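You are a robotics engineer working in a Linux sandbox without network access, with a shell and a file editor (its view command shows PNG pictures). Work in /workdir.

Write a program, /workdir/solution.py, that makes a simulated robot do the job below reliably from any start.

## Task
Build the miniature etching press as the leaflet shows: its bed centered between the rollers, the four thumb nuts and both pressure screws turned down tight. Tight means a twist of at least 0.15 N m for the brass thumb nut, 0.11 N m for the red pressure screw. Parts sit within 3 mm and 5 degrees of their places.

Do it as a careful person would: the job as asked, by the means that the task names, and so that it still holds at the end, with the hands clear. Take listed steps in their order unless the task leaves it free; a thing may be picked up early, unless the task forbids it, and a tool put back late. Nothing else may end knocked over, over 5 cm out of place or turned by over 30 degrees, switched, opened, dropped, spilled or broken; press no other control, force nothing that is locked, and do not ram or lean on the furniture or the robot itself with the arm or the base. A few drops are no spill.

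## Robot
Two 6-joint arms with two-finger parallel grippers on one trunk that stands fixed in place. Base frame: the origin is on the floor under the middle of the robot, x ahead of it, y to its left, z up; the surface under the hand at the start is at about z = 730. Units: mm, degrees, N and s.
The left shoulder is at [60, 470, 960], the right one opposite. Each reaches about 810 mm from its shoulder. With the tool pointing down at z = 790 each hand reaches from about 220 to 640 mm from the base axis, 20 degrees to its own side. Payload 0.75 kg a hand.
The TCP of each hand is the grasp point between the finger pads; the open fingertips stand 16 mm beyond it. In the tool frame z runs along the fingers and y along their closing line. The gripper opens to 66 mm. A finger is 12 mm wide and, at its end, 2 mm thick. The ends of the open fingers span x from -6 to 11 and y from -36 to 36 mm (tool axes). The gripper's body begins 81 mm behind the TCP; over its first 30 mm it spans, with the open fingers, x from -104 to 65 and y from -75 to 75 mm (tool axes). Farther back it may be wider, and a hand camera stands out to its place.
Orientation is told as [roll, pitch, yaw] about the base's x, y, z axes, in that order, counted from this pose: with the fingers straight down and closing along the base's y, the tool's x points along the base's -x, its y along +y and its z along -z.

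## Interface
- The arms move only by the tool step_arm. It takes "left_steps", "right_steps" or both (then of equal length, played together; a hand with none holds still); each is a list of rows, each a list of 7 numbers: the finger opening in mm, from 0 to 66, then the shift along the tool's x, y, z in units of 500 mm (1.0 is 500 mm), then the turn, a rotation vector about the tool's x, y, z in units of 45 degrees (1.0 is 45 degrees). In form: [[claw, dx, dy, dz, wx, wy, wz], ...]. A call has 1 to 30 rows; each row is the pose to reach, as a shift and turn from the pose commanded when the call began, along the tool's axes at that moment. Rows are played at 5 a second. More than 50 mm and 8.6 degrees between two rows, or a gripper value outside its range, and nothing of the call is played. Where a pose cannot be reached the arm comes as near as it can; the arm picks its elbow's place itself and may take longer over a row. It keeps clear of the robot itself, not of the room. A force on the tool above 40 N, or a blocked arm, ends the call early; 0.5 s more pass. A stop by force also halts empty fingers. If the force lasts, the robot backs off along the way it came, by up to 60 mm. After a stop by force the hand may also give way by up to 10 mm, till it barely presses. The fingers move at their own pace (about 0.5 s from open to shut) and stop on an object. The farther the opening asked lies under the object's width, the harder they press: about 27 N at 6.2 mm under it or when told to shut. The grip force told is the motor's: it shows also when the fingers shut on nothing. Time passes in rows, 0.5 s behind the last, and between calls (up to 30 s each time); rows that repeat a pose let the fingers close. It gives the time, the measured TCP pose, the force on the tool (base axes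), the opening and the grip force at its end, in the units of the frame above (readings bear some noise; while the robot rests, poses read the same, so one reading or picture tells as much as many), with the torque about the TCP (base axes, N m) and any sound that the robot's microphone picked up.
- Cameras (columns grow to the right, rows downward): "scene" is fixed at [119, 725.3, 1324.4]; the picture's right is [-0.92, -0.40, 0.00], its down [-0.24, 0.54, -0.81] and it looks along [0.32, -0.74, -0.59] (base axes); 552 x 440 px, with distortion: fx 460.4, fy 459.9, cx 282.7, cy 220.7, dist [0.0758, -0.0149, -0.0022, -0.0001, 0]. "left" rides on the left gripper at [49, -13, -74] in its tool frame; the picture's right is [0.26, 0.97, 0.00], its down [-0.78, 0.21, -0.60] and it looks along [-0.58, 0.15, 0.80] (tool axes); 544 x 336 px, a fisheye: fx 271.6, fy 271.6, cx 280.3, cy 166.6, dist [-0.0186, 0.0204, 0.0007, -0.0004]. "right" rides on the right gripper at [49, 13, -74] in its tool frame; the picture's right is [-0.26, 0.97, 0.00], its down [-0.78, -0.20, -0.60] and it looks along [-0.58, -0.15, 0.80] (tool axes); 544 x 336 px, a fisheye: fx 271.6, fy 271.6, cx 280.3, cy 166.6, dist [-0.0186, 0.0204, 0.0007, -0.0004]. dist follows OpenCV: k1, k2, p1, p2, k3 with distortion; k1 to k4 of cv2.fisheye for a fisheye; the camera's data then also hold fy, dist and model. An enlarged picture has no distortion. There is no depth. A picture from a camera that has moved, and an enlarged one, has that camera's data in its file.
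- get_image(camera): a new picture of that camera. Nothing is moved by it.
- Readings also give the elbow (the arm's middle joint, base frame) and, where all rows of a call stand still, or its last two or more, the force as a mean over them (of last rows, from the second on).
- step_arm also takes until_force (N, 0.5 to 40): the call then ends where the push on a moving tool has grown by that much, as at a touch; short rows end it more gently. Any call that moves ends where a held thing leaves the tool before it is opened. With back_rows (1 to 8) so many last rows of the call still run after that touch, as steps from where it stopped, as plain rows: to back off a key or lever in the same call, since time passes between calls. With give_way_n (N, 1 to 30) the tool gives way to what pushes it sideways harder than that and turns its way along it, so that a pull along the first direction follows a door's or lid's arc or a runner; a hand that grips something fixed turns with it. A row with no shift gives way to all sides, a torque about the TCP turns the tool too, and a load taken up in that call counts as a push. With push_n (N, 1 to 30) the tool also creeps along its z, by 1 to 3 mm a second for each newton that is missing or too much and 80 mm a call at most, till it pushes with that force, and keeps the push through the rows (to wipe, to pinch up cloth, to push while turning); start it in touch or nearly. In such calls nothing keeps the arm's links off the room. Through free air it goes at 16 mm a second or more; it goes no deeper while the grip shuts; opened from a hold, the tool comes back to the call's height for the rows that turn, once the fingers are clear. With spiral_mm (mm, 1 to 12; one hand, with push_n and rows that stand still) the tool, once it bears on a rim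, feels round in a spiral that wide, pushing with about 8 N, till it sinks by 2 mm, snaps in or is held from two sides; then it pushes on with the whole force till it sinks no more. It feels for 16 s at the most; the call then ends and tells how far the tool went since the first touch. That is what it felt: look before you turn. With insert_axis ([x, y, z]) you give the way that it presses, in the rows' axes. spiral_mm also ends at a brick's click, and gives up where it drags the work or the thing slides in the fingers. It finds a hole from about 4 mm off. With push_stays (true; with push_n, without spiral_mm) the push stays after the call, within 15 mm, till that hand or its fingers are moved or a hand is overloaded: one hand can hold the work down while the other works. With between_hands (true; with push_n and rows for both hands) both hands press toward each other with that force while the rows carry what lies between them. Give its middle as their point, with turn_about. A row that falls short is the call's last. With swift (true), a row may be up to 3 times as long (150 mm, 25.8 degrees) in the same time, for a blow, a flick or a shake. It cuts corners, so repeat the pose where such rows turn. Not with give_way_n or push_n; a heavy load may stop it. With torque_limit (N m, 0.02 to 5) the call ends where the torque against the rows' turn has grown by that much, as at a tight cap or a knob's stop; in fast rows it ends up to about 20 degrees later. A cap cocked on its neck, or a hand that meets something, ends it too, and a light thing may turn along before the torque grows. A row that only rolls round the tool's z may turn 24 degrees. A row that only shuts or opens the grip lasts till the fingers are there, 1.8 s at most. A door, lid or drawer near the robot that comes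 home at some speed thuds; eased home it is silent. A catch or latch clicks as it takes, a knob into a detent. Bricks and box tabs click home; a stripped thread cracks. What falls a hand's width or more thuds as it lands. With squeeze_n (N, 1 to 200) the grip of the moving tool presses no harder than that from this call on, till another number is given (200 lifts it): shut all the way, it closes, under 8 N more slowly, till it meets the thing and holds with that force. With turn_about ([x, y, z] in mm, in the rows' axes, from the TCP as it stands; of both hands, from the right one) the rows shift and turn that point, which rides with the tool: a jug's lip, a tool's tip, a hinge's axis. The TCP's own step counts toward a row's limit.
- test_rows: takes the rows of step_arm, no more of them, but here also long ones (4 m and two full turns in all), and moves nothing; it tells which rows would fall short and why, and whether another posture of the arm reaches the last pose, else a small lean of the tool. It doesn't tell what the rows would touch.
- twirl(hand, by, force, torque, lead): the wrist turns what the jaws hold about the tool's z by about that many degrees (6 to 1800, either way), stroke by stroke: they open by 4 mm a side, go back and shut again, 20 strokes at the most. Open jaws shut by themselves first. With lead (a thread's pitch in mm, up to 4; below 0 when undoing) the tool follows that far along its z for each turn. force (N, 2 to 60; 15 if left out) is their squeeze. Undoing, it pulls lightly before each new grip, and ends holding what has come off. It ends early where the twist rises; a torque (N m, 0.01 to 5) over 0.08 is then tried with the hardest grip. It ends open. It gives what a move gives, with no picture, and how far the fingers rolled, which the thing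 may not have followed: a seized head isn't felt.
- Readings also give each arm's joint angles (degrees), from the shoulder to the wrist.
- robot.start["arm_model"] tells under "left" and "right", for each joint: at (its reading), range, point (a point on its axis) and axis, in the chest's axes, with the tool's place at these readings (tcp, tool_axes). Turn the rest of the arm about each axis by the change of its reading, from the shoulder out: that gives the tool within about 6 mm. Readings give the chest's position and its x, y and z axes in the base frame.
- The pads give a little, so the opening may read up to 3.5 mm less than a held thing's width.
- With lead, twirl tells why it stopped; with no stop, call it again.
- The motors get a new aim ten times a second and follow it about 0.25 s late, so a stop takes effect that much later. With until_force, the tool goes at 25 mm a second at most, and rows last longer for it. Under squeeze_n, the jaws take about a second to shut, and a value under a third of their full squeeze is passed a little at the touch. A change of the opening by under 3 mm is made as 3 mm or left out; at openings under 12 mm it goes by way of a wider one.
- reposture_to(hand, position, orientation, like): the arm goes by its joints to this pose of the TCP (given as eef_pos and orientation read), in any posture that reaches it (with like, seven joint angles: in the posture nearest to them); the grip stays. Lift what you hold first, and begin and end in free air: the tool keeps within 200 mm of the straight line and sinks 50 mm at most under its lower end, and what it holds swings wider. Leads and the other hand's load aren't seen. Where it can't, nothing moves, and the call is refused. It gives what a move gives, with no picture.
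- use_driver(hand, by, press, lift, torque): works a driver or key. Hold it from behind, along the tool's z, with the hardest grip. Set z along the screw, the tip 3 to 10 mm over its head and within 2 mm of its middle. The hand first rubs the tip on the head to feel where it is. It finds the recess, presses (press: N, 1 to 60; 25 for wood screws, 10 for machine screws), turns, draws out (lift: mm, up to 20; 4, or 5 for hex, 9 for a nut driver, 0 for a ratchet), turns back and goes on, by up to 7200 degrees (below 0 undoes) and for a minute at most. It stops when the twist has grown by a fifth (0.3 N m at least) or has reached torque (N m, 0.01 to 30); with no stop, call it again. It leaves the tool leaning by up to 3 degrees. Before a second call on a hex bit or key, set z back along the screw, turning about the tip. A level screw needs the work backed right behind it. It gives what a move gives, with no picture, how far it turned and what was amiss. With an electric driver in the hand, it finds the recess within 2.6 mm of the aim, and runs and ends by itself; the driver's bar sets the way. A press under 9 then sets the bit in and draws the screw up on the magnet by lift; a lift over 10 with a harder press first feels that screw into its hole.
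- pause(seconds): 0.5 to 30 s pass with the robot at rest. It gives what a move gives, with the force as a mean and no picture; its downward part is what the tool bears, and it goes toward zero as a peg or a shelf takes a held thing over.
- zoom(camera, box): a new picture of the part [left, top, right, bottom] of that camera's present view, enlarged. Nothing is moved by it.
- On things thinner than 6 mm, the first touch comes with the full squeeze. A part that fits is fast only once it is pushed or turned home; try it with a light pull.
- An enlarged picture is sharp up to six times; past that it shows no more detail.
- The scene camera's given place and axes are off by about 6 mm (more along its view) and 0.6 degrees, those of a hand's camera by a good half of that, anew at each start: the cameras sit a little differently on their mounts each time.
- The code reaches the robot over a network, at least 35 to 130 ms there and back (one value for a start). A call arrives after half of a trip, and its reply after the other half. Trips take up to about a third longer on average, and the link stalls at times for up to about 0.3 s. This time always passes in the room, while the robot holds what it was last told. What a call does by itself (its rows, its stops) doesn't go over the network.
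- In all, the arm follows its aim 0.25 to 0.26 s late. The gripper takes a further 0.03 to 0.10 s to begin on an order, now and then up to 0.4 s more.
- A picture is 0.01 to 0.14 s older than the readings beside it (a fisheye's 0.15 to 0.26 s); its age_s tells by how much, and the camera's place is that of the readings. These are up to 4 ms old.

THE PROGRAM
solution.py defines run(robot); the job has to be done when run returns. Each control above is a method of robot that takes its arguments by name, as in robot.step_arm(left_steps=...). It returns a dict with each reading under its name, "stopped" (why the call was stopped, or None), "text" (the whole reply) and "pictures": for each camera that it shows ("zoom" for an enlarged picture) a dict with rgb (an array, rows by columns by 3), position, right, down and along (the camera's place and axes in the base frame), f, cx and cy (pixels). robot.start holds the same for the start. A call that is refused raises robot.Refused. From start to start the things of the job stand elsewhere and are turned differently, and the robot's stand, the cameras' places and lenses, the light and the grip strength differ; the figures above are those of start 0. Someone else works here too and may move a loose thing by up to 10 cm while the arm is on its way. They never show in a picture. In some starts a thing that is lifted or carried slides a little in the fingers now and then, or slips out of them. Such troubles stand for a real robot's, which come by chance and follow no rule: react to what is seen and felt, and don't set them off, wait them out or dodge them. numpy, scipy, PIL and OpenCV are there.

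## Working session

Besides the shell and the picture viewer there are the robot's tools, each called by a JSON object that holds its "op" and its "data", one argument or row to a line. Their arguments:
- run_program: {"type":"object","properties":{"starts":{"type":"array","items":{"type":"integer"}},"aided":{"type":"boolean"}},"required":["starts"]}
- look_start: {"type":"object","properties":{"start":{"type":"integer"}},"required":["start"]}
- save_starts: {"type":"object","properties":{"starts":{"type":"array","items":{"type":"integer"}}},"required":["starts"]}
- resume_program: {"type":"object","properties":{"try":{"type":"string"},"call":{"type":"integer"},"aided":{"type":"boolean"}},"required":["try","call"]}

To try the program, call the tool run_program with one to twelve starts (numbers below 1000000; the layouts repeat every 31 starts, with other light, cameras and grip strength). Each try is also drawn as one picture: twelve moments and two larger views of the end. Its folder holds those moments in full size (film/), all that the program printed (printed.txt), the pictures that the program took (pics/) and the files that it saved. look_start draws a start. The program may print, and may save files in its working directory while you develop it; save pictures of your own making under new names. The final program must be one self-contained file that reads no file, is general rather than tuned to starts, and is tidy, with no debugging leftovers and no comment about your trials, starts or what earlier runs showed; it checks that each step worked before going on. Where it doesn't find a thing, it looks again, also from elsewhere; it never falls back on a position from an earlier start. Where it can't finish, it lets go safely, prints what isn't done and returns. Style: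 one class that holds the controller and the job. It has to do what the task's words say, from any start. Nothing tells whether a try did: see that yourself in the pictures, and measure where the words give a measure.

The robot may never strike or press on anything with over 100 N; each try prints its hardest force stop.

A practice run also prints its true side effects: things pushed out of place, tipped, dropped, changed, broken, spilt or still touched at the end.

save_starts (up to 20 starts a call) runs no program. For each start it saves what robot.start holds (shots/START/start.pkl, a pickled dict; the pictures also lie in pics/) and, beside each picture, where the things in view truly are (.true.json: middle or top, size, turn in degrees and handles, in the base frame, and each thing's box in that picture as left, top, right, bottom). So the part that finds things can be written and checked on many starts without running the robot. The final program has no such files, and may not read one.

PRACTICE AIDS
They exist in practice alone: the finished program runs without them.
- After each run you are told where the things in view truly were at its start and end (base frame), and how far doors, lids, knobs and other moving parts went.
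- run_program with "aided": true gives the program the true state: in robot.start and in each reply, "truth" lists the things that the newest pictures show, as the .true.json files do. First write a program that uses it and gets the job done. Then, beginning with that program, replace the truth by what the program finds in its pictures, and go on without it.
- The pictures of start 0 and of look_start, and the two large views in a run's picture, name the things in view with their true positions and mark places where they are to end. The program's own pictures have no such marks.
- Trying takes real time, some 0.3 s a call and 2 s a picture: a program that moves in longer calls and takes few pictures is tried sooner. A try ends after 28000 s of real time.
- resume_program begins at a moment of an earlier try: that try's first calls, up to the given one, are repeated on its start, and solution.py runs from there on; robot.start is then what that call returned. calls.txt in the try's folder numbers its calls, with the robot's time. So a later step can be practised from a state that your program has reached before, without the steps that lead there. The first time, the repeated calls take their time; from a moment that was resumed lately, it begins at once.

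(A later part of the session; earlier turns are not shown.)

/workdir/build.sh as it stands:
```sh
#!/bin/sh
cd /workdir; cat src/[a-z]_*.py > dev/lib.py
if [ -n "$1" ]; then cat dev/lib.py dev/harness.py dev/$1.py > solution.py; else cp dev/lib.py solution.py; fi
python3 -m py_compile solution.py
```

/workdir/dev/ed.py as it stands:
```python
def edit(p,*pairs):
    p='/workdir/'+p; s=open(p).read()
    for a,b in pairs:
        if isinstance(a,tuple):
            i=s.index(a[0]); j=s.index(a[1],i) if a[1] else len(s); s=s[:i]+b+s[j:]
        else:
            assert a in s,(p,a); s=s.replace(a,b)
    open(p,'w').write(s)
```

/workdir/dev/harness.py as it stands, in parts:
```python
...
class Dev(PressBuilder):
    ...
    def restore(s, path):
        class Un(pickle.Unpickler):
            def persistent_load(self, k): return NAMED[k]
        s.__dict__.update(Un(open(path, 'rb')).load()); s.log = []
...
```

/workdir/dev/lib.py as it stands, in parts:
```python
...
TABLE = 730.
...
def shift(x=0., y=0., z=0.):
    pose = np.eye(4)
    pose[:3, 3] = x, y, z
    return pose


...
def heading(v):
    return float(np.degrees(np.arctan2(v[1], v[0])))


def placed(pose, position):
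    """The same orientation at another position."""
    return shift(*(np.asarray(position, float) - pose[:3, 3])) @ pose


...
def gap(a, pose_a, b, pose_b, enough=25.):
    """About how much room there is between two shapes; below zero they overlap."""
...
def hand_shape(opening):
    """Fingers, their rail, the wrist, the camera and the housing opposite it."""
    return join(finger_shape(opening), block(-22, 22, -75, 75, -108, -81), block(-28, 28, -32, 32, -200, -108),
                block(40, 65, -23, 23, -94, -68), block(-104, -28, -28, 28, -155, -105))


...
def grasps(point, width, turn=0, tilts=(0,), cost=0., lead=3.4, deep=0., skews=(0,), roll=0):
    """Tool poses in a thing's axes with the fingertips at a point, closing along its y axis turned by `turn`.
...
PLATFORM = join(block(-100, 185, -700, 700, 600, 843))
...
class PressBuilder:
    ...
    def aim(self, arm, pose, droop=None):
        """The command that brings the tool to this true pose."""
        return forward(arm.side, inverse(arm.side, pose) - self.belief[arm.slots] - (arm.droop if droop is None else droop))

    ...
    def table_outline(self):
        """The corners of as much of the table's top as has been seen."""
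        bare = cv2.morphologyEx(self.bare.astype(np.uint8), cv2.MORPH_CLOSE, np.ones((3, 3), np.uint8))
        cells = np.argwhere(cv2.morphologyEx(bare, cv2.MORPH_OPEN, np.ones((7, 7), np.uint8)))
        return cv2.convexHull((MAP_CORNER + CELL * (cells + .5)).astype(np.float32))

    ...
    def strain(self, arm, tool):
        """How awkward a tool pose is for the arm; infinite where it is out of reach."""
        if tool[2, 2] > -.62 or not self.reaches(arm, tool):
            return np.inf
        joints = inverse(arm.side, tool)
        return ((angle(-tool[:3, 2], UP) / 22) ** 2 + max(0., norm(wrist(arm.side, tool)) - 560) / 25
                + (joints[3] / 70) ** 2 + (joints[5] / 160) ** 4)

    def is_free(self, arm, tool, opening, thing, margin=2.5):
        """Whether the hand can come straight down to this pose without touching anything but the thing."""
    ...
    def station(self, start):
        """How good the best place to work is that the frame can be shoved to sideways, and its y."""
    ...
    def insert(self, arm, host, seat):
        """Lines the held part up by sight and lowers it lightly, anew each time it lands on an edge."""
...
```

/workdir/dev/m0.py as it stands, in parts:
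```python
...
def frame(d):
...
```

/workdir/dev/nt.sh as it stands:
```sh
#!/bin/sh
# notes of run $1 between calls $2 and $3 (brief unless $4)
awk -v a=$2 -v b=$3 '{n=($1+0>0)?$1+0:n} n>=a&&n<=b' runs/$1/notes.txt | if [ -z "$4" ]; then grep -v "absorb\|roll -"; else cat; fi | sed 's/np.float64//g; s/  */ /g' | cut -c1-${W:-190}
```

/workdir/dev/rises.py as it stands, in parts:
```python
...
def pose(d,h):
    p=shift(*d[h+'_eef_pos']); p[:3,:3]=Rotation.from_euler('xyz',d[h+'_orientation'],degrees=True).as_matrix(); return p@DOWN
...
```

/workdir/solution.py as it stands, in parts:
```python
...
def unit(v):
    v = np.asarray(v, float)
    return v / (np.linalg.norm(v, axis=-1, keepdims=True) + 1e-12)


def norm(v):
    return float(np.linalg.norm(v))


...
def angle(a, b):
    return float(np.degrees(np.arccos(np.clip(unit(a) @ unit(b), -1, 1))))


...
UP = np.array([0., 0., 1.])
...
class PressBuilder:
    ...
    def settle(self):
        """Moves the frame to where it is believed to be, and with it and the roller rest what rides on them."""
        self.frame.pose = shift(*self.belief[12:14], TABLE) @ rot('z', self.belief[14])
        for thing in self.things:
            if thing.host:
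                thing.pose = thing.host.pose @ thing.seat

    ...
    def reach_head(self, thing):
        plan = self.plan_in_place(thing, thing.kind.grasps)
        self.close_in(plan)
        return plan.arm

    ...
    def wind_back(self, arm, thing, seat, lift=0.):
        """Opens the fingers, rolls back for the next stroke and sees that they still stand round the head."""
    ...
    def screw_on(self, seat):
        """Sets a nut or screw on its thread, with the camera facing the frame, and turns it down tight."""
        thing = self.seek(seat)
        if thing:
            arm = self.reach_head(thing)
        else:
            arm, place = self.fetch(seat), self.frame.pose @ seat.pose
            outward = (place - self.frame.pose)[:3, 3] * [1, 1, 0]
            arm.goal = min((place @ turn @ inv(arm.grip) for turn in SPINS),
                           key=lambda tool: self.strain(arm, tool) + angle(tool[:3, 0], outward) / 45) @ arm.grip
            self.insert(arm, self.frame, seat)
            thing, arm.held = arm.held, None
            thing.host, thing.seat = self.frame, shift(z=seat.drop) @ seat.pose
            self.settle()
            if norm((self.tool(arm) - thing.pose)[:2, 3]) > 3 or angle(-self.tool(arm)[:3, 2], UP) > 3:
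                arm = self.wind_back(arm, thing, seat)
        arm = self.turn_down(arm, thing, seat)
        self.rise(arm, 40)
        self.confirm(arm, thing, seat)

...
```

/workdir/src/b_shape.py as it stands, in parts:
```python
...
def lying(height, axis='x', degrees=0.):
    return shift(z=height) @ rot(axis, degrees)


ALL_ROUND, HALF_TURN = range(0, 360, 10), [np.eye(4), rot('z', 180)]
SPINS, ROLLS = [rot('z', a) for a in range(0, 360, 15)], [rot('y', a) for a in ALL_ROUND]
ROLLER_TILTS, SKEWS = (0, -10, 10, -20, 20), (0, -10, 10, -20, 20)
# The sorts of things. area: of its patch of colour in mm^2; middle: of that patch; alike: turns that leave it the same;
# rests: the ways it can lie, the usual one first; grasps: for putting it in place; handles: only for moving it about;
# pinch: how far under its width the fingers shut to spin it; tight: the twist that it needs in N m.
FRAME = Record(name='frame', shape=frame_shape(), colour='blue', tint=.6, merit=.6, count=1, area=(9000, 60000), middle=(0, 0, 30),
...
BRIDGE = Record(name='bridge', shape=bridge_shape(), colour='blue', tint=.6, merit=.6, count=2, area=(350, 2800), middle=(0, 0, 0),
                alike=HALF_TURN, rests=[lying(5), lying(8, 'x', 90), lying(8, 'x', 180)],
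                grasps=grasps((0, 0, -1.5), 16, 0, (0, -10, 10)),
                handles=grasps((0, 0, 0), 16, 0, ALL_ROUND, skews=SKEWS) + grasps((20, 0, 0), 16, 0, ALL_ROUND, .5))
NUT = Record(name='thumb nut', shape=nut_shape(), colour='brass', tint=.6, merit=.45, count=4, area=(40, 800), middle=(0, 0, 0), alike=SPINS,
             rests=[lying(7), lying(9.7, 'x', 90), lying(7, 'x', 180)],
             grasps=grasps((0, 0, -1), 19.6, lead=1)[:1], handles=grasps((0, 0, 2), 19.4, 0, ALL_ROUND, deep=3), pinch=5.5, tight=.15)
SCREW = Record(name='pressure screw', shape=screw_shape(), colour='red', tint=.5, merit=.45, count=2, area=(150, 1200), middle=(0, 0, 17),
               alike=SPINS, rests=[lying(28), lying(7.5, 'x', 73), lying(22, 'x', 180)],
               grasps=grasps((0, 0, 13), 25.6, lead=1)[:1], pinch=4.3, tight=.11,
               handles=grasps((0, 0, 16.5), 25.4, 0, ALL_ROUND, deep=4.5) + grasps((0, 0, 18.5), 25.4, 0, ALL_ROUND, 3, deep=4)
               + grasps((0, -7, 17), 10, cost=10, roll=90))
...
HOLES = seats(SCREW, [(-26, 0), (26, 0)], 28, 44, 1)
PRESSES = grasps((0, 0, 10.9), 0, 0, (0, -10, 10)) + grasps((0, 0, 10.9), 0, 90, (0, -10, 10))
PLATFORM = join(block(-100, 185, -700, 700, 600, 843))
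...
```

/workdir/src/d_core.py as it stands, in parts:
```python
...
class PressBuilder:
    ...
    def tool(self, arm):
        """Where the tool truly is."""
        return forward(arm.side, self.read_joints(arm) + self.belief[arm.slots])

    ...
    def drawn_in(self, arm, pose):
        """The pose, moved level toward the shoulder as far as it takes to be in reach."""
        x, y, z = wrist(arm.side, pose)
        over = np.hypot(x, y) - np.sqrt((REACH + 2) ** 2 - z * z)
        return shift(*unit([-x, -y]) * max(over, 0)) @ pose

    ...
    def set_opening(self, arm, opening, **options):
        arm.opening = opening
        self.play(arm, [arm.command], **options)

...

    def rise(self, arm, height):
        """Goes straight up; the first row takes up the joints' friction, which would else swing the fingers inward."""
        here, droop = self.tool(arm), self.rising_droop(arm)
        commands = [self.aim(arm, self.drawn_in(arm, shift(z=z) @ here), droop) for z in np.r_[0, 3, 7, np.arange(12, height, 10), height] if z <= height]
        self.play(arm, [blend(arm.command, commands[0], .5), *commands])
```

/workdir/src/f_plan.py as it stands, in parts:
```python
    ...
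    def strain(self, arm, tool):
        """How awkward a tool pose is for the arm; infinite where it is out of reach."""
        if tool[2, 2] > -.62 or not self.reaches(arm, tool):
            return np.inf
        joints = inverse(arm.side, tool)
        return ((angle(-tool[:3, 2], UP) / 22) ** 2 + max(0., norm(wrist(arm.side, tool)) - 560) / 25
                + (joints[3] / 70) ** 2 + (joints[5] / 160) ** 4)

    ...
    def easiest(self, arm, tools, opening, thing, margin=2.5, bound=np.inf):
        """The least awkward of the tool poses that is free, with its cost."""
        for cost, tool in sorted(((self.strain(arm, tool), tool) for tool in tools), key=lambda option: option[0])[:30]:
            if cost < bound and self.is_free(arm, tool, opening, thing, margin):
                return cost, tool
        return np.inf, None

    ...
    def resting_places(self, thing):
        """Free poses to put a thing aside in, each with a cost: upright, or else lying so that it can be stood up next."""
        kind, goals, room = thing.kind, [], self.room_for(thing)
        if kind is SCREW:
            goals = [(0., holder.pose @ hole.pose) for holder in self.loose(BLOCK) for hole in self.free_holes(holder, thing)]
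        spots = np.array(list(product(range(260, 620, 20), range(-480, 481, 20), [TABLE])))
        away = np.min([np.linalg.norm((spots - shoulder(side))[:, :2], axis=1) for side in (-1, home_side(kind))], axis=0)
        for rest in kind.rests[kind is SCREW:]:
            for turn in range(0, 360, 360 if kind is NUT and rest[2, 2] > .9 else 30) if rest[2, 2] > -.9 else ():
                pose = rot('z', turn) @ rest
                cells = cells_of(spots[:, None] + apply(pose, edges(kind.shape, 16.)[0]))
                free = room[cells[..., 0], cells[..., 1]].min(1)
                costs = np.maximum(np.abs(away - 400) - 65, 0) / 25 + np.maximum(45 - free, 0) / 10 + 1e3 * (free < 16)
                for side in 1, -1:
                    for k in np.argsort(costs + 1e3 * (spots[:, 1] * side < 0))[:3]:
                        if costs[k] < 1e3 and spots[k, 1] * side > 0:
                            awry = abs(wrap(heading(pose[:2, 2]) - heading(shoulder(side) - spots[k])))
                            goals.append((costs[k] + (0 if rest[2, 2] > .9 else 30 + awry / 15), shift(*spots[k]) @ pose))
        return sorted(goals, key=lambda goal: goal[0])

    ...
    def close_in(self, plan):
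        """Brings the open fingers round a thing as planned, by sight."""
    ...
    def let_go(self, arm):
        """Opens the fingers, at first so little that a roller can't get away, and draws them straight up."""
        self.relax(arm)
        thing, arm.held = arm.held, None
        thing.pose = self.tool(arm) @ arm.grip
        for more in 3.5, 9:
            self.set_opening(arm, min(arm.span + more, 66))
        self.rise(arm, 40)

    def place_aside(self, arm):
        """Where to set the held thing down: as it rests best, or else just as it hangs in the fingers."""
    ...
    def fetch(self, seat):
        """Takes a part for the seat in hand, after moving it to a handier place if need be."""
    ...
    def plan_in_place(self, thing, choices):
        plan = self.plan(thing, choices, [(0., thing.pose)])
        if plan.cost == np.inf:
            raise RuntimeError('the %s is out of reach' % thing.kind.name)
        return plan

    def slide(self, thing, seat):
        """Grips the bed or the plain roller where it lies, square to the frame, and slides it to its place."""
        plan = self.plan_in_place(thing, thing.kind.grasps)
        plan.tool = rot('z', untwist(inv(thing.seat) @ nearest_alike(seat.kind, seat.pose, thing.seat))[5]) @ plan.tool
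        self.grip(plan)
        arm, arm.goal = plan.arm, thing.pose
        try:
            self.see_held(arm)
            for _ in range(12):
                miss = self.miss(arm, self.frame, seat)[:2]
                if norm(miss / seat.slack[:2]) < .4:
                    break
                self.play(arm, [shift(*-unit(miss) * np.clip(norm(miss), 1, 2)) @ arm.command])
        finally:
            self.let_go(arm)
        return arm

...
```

View /workdir/runs/047_start21/film.png

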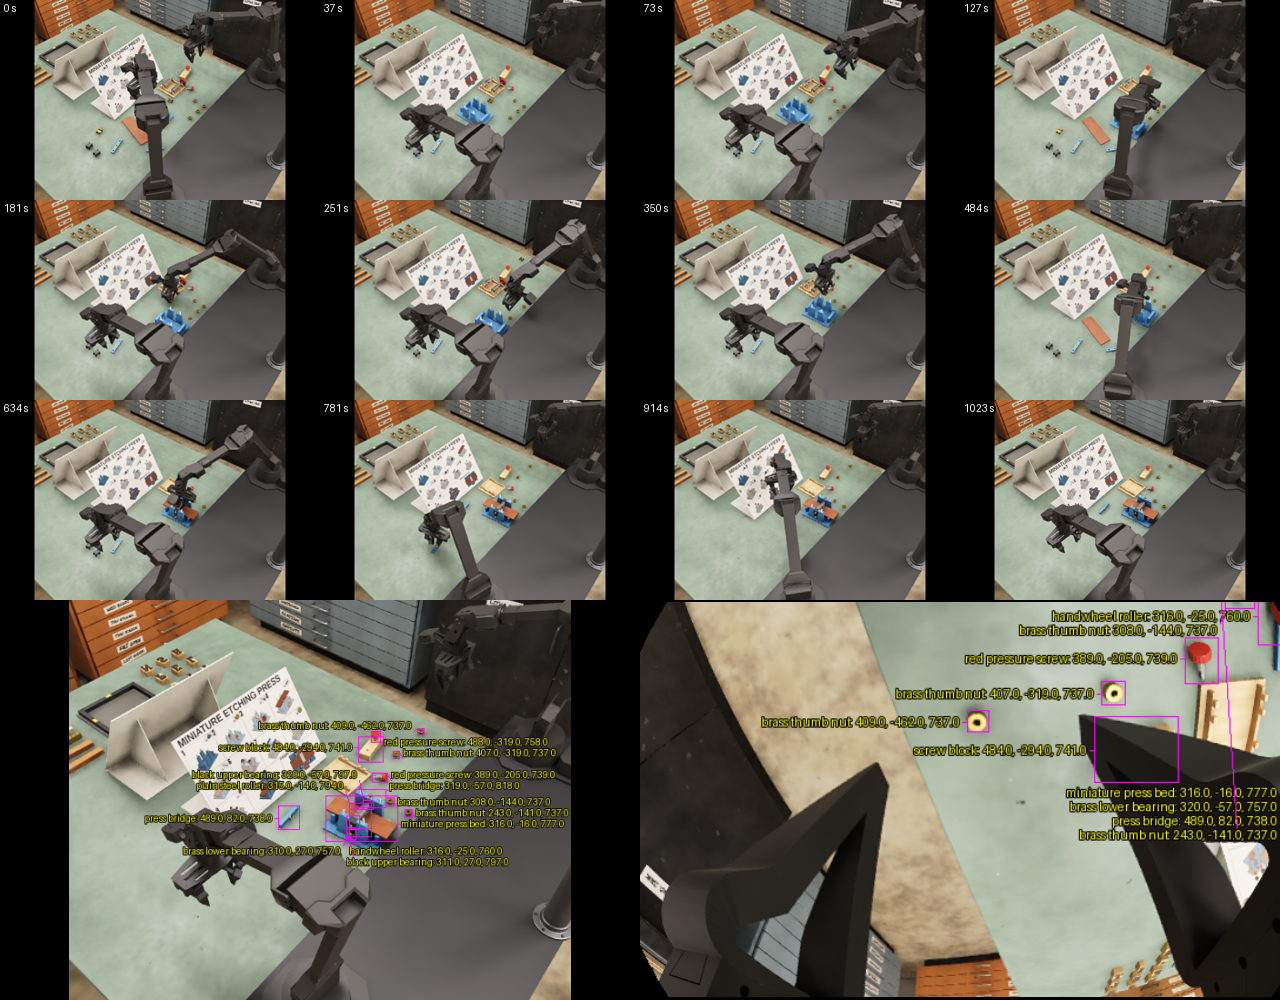

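View /workdir/runs/047_start22/film.png

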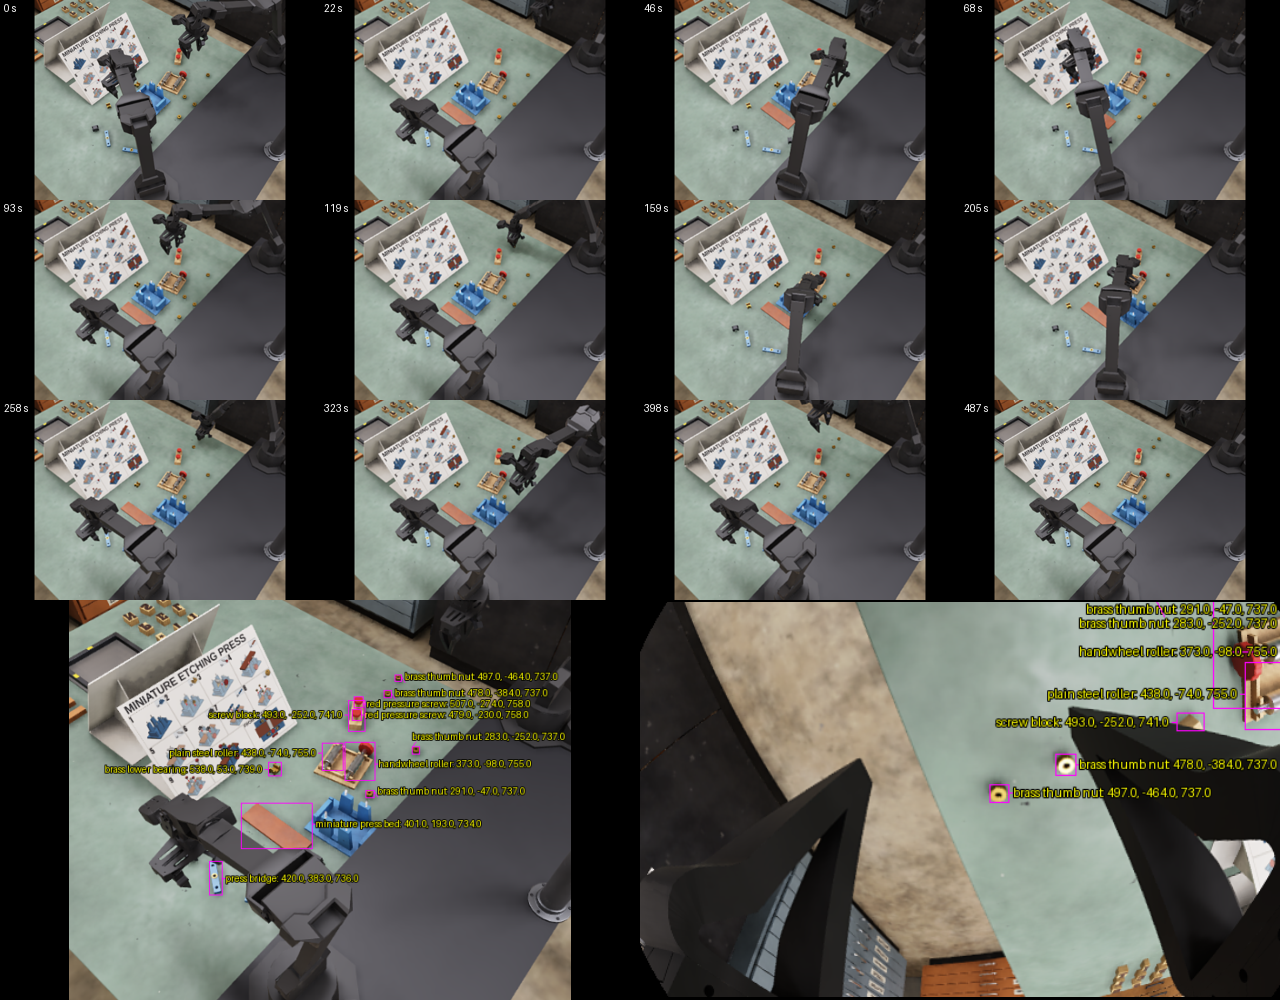

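```bash
cd /workdir; ./build.sh full; cat dev/offplan.py; cat dev/offall.sh; ls dev
```

```text
import sys,json,pickle,time
sys.path.insert(0,'/workdir/dev')
from lib import *
np.set_printoptions(precision=0,suppress=True,linewidth=200)
NAMES={'handwheel roller':WHEEL,'miniature press bed':BED,'plain steel roller':ROLLER,'brass lower bearing':LOWER,'black upper bearing':UPPER,'press bridge':BRIDGE,'brass thumb nut':NUT,'red pressure screw':SCREW,'screw block':BLOCK}
FR={0:(515,30),5:(465,80),3:(515,-120),4:(415,30),8:(465,80),11:(515,-20),13:(415,-20),14:(415,80),16:(515,-20)}
class R: Refused=ValueError
class Off(PressBuilder):
    def take(s,plan):
        a=plan.arm; t=plan.thing
        s.out.append('%s:%s(%d,%d)c%.1f t%d'%(a.name[0],t.kind.name.split()[0][:5],*t.pose[:2,3],plan.cost,angle(-(t.pose@plan.tool)[:3,2],UP)))
        a.held,a.span,a.grip=t,plan.width-1,plan.grip; t.host=None
    def put_aside(s,arm):
        t=arm.held
        _,g=s.easiest_goal(arm,t,arm.grip,arm.span,s.resting_places(t))
        if g is None: raise RuntimeError('no place')
        t.pose=g; arm.held=None; s.out.append('ASIDE(%d,%d,%d)'%tuple(g[:3,3]))
    def move_frame(s,way):
        arm,o,h=s.handle_for(way)
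        b=s.in_the_way(s.frame.pose,way,9)
        if b: raise RuntimeError('way blocked by '+b[0].kind.name)
        s.belief[12:14]+=way; s.settle(); s.out.append('FRAME %s->%s'%(arm.name[0],s.belief[12:14]))
    def lay(s,seat):
        arm=s.fetch(seat); t=arm.held; arm.held=None
        tool=arm.goal@inv(arm.grip)
        s.out.append('r%d t%d'%(norm(wrist(arm.side,shift(z=seat.entry)@tool)),angle(-tool[:3,2],UP)))
        t.host=s.frame; t.seat=inv(s.frame.pose)@arm.goal; t.done=True; s.settle()
    def look_for(s,k): pass
def world(k):
    r=R(); r.start=pickle.load(open(f'/workdir/shots/{k}/start.pkl','rb'))
    s=Off(r); seen={}; s.out=[]
    for c in('scene','left','right'):
        for t in json.load(open(f'/workdir/shots/{k}/pics/000_{c}.true.json'))['things']:
            seen[(t['name'],tuple(t['centre']))]=t
    T=list(seen.values())
    f=FR.get(k) or [t['centre'][:2] for t in T if 'frame' in t['name']][0]
    s.frame=a_thing(FRAME,None); s.things=[s.frame]; s.belief[12:14]=f; s.settle(); s.middle=np.array(f)
    add=lambda kind,p: s.things.append(a_thing(kind,p))
    for t in T:
        kind=NAMES.get(t['name'])
        if kind is None or kind is BLOCK: continue
        rest=lying(25) if kind in(WHEEL,ROLLER) else kind.rests[1 if kind is SCREW and t['tilt']>50 else 0]
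        p=shift(*t['centre'][:2],TABLE)@rot('z',t['yaw']+90)@rest
        if kind is WHEEL: p=p@shift(y=10)
        add(kind,p)
    w,ro=s.loose(WHEEL)[0],s.loose(ROLLER)[0]
    add(REST,placed(w.pose,[*(w.pose+ro.pose)[:2,3]/2,TABLE]))
    sc=[t for t in s.loose(SCREW) if t.pose[2,2]>.9]
    if len(sc)==2: add(BLOCK,shift(*(sc[0].pose+sc[1].pose)[:2,3]/2,TABLE)@rot('z',heading((sc[0].pose-sc[1].pose)[:2,3])))
    else: add(BLOCK,placed(sc[0].pose,[*sc[0].pose[:2,3],TABLE])@shift(y=-26)@rot('z',90))
    X,Y=np.mgrid[:MAP_SIZE[0],:MAP_SIZE[1]]*CELL+MAP_CORNER[:,None,None]
    s.bare=(X>f[0]-240)&(X<f[0]+230)&(abs(Y-f[1])<520)
    return s
if __name__=='__main__':
    for k in map(int,sys.argv[1:]) if sys.argv[1:] else range(20):
        s=world(k); t=time.time()
        try:
            s.place_frame()
            for seat in LAID+SCREWED: s.lay(seat)
        except RuntimeError as e: s.out.append('!!!! %s'%e)
        print(k,s.middle,'%.0fs'%(time.time()-t),' '.join(s.out),flush=True)
#!/bin/sh
cd /workdir; (python3 dev/offplan.py 0 1 2 3 4 5 6 7 8 9 > /tmp/o1 2>&1 & python3 dev/offplan.py 10 11 12 13 14 15 16 17 18 19 > /tmp/o2 2>&1; wait); cat /tmp/o1 /tmp/o2 | sed -E 's/ [lr]:[a-z]+\([-0-9,]+\)c[0-1]\.[0-9] t[0-9]+ r5[0-8][0-9] t[0-9]+/ ./g; s/ [lr]:[a-z]+\([-0-9,]+\)c[0-1]\.[0-9] t[0-9]+ r4[0-9][0-9] t[0-9]+/ ./g; s/ [lr]:[a-z]+\([-0-9,]+\)c[0-2]\.[0-9] t[0-9]+ ASIDE\([-0-9,]+\)/ A/g'
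base.py
c1.py
calls.py
chk.py
dims.py
dims2.py
e1.py
e2.py
e3.py
e4.py
ed.py
f1.py
f2.py
full.py
geo.py
harness.py
hops.py
hops2.py
k1.py
k2.py
k3.py
lib.py
m0.py
masks.py
nt.sh
offall.sh
offplan.py
pp.py
r1.py
r2.py
refit.py
replay.py
rises.py
seatstats.py
state.py
t1.py
t2.py
tight.py
topmap.py
util.py
vis.py
x1.py
x10.py
x11.py
x12.py
x13.py
x14.py
x15.py
x16.py
x17.py
x18.py
x2.py
x3.py
x4.py
x5.py
x6.py
x7.py
x8.py
x9.py
```

{"op": "run_program", "data": {
  "starts": [21,22],
  "aided": true
}}

```text
start 21: the program ran to its end; ended at 1842 s after 1226 calls; force stops 0; side effects: none; picture: runs/048_start21/film.png
truly, at the start (base frame, mm): handwheel roller middle [445.0, -156.0, 755.0], turned -90.0 degrees; miniature press bed middle [426.0, 219.0, 734.0], turned -105.0 degrees; plain steel roller middle [513.0, -146.0, 755.0], turned -90.0 degrees; brass lower bearing middle [415.0, -54.0, 739.0], turned -78.0 degrees; black upper bearing middle [530.0, 437.0, 741.0], turned -170.0 degrees; press bridge middle [273.0, 245.0, 736.0], turned -40.0 degrees; brass lower bearing middle [563.0, 346.0, 739.0], turned -170.0 degrees; black upper bearing middle [471.0, 441.0, 741.0], turned -6.0 degrees; press bridge middle [430.0, 351.0, 736.0], turned -166.0 degrees; brass thumb nut middle [255.0, -25.0, 737.0], turned 99.0 degrees; brass thumb nut middle [249.0, -90.0, 737.0], turned -60.0 degrees; red pressure screw middle [389.0, -205.0, 739.0], turned -48.0 degrees; brass thumb nut middle [308.0, -144.0, 737.0], turned -56.0 degrees; brass thumb nut middle [243.0, -141.0, 737.0], turned -42.0 degrees; red pressure screw middle [488.0, -319.0, 758.0], turned -80.0 degrees; miniature press frame middle [415.0, 80.0, 782.0], turned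 -90.0 degrees
truly, at the end (base frame, mm): handwheel roller middle [315.0, -26.0, 760.0], turned -83.0 degrees; miniature press bed middle [313.0, -17.0, 777.0], turned -83.0 degrees; plain steel roller middle [314.0, -16.0, 794.0], turned -83.0 degrees; black upper bearing middle [308.0, 25.0, 797.0], turned 97.0 degrees; press bridge middle [318.0, -58.0, 818.0], turned -83.0 degrees; brass lower bearing middle [308.0, 25.0, 757.0], turned -83.0 degrees; black upper bearing middle [319.0, -58.0, 797.0], turned 97.0 degrees; press bridge middle [308.0, 25.0, 818.0], turned -83.0 degrees; brass thumb nut middle [348.0, -54.0, 829.0], turned 17.0 degrees; brass thumb nut middle [289.0, -62.0, 829.0], turned -164.0 degrees; red pressure screw middle [308.0, 25.0, 831.0], turned 160.0 degrees; brass thumb nut middle [338.0, 29.0, 829.0], turned 153.0 degrees; brass thumb nut middle [278.0, 21.0, 829.0], turned 91.0 degrees; red pressure screw middle [318.0, -58.0, 831.0], turned 4.0 degrees; screw block middle [486.0, -295.0, 741.0], turned -79.0 degrees; roller rest middle [479.0, -144.0, 743.0], turned -90.0 degrees
171 once more: there is no room for the fingers
461 once more: the upper bearing is not where it was

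start 22: the program ran to its end; ended at 482 s after 424 calls; force stops 0; side effects: none; picture: runs/048_start22/film.png
truly, at the start (base frame, mm): handwheel roller middle [373.0, -98.0, 755.0], turned -79.0 degrees; miniature press bed middle [401.0, 193.0, 734.0], turned -90.0 degrees; plain steel roller middle [438.0, -74.0, 755.0], turned -79.0 degrees; brass lower bearing middle [553.0, 251.0, 739.0], turned 65.0 degrees; black upper bearing middle [258.0, 264.0, 741.0], turned -133.0 degrees; press bridge middle [290.0, 355.0, 736.0], turned -60.0 degrees; brass lower bearing middle [538.0, 53.0, 739.0], turned 3.0 degrees; black upper bearing middle [502.0, 384.0, 741.0], turned 148.0 degrees; press bridge middle [420.0, 383.0, 736.0], turned 56.0 degrees; brass thumb nut middle [234.0, 71.0, 737.0], turned -95.0 degrees; brass thumb nut middle [291.0, -47.0, 737.0], turned 3.0 degrees; red pressure screw middle [479.0, -230.0, 758.0], turned -58.0 degrees; brass thumb nut middle [221.0, -41.0, 737.0], turned -92.0 degrees; brass thumb nut middle [283.0, -252.0, 737.0], turned -71.0 degrees; red pressure screw middle [507.0, -274.0, 758.0], turned -58.0 degrees; miniature press frame middle [415.0, 80.0, 782.0], turned -90.0 degrees
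truly, at the end (base frame, mm): handwheel roller middle [373.0, -98.0, 755.0], turned -79.0 degrees; miniature press bed middle [401.0, 193.0, 734.0], turned -90.0 degrees; plain steel roller middle [438.0, -74.0, 755.0], turned -79.0 degrees; brass lower bearing middle [553.0, 251.0, 739.0], turned 65.0 degrees; black upper bearing middle [258.0, 264.0, 741.0], turned -133.0 degrees; press bridge middle [290.0, 355.0, 736.0], turned -60.0 degrees; brass lower bearing middle [538.0, 53.0, 739.0], turned 3.0 degrees; black upper bearing middle [502.0, 384.0, 741.0], turned 148.0 degrees; press bridge middle [420.0, 383.0, 736.0], turned 56.0 degrees; brass thumb nut middle [499.0, -383.0, 737.0], turned 115.0 degrees; brass thumb nut middle [291.0, -47.0, 737.0], turned 3.0 degrees; red pressure screw middle [479.0, -230.0, 758.0], turned -58.0 degrees; brass thumb nut middle [498.0, -464.0, 737.0], turned 116.0 degrees; brass thumb nut middle [283.0, -252.0, 737.0], turned -71.0 degrees; red pressure screw middle [507.0, -274.0, 758.0], turned -58.0 degrees; screw block middle [493.0, -252.0, 741.0], turned -58.0 degrees
202 once more: the frame is out of reach
205 once more: the frame is out of reach
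210 once more: the frame is out of reach
212 once more: the frame is out of reach
269 once more: the frame is out of reach
276 once more: the frame is out of reach
278 once more: the frame is out of reach
341 once more: the frame is out of reach
348 once more: the frame is out of reach
350 once more: the frame is out of reach
411 once more: the frame is out of reach
418 once more: the frame is out of reach
Stopped: the frame is out of reach. Not done: bring the frame into reach; put in the lower bearing; put in the lower bearing; put in the handwheel roller; put in the bed; put in the plain roller; put in the upper bearing; check the plain roller; put in the upper bearing; put in the bridge; put in the bridge; check the bed; turn down a thumb nut; turn down a thumb nut; turn down a thumb nut; turn down a thumb nut; turn down a pressure screw; turn down a pressure screw.
```

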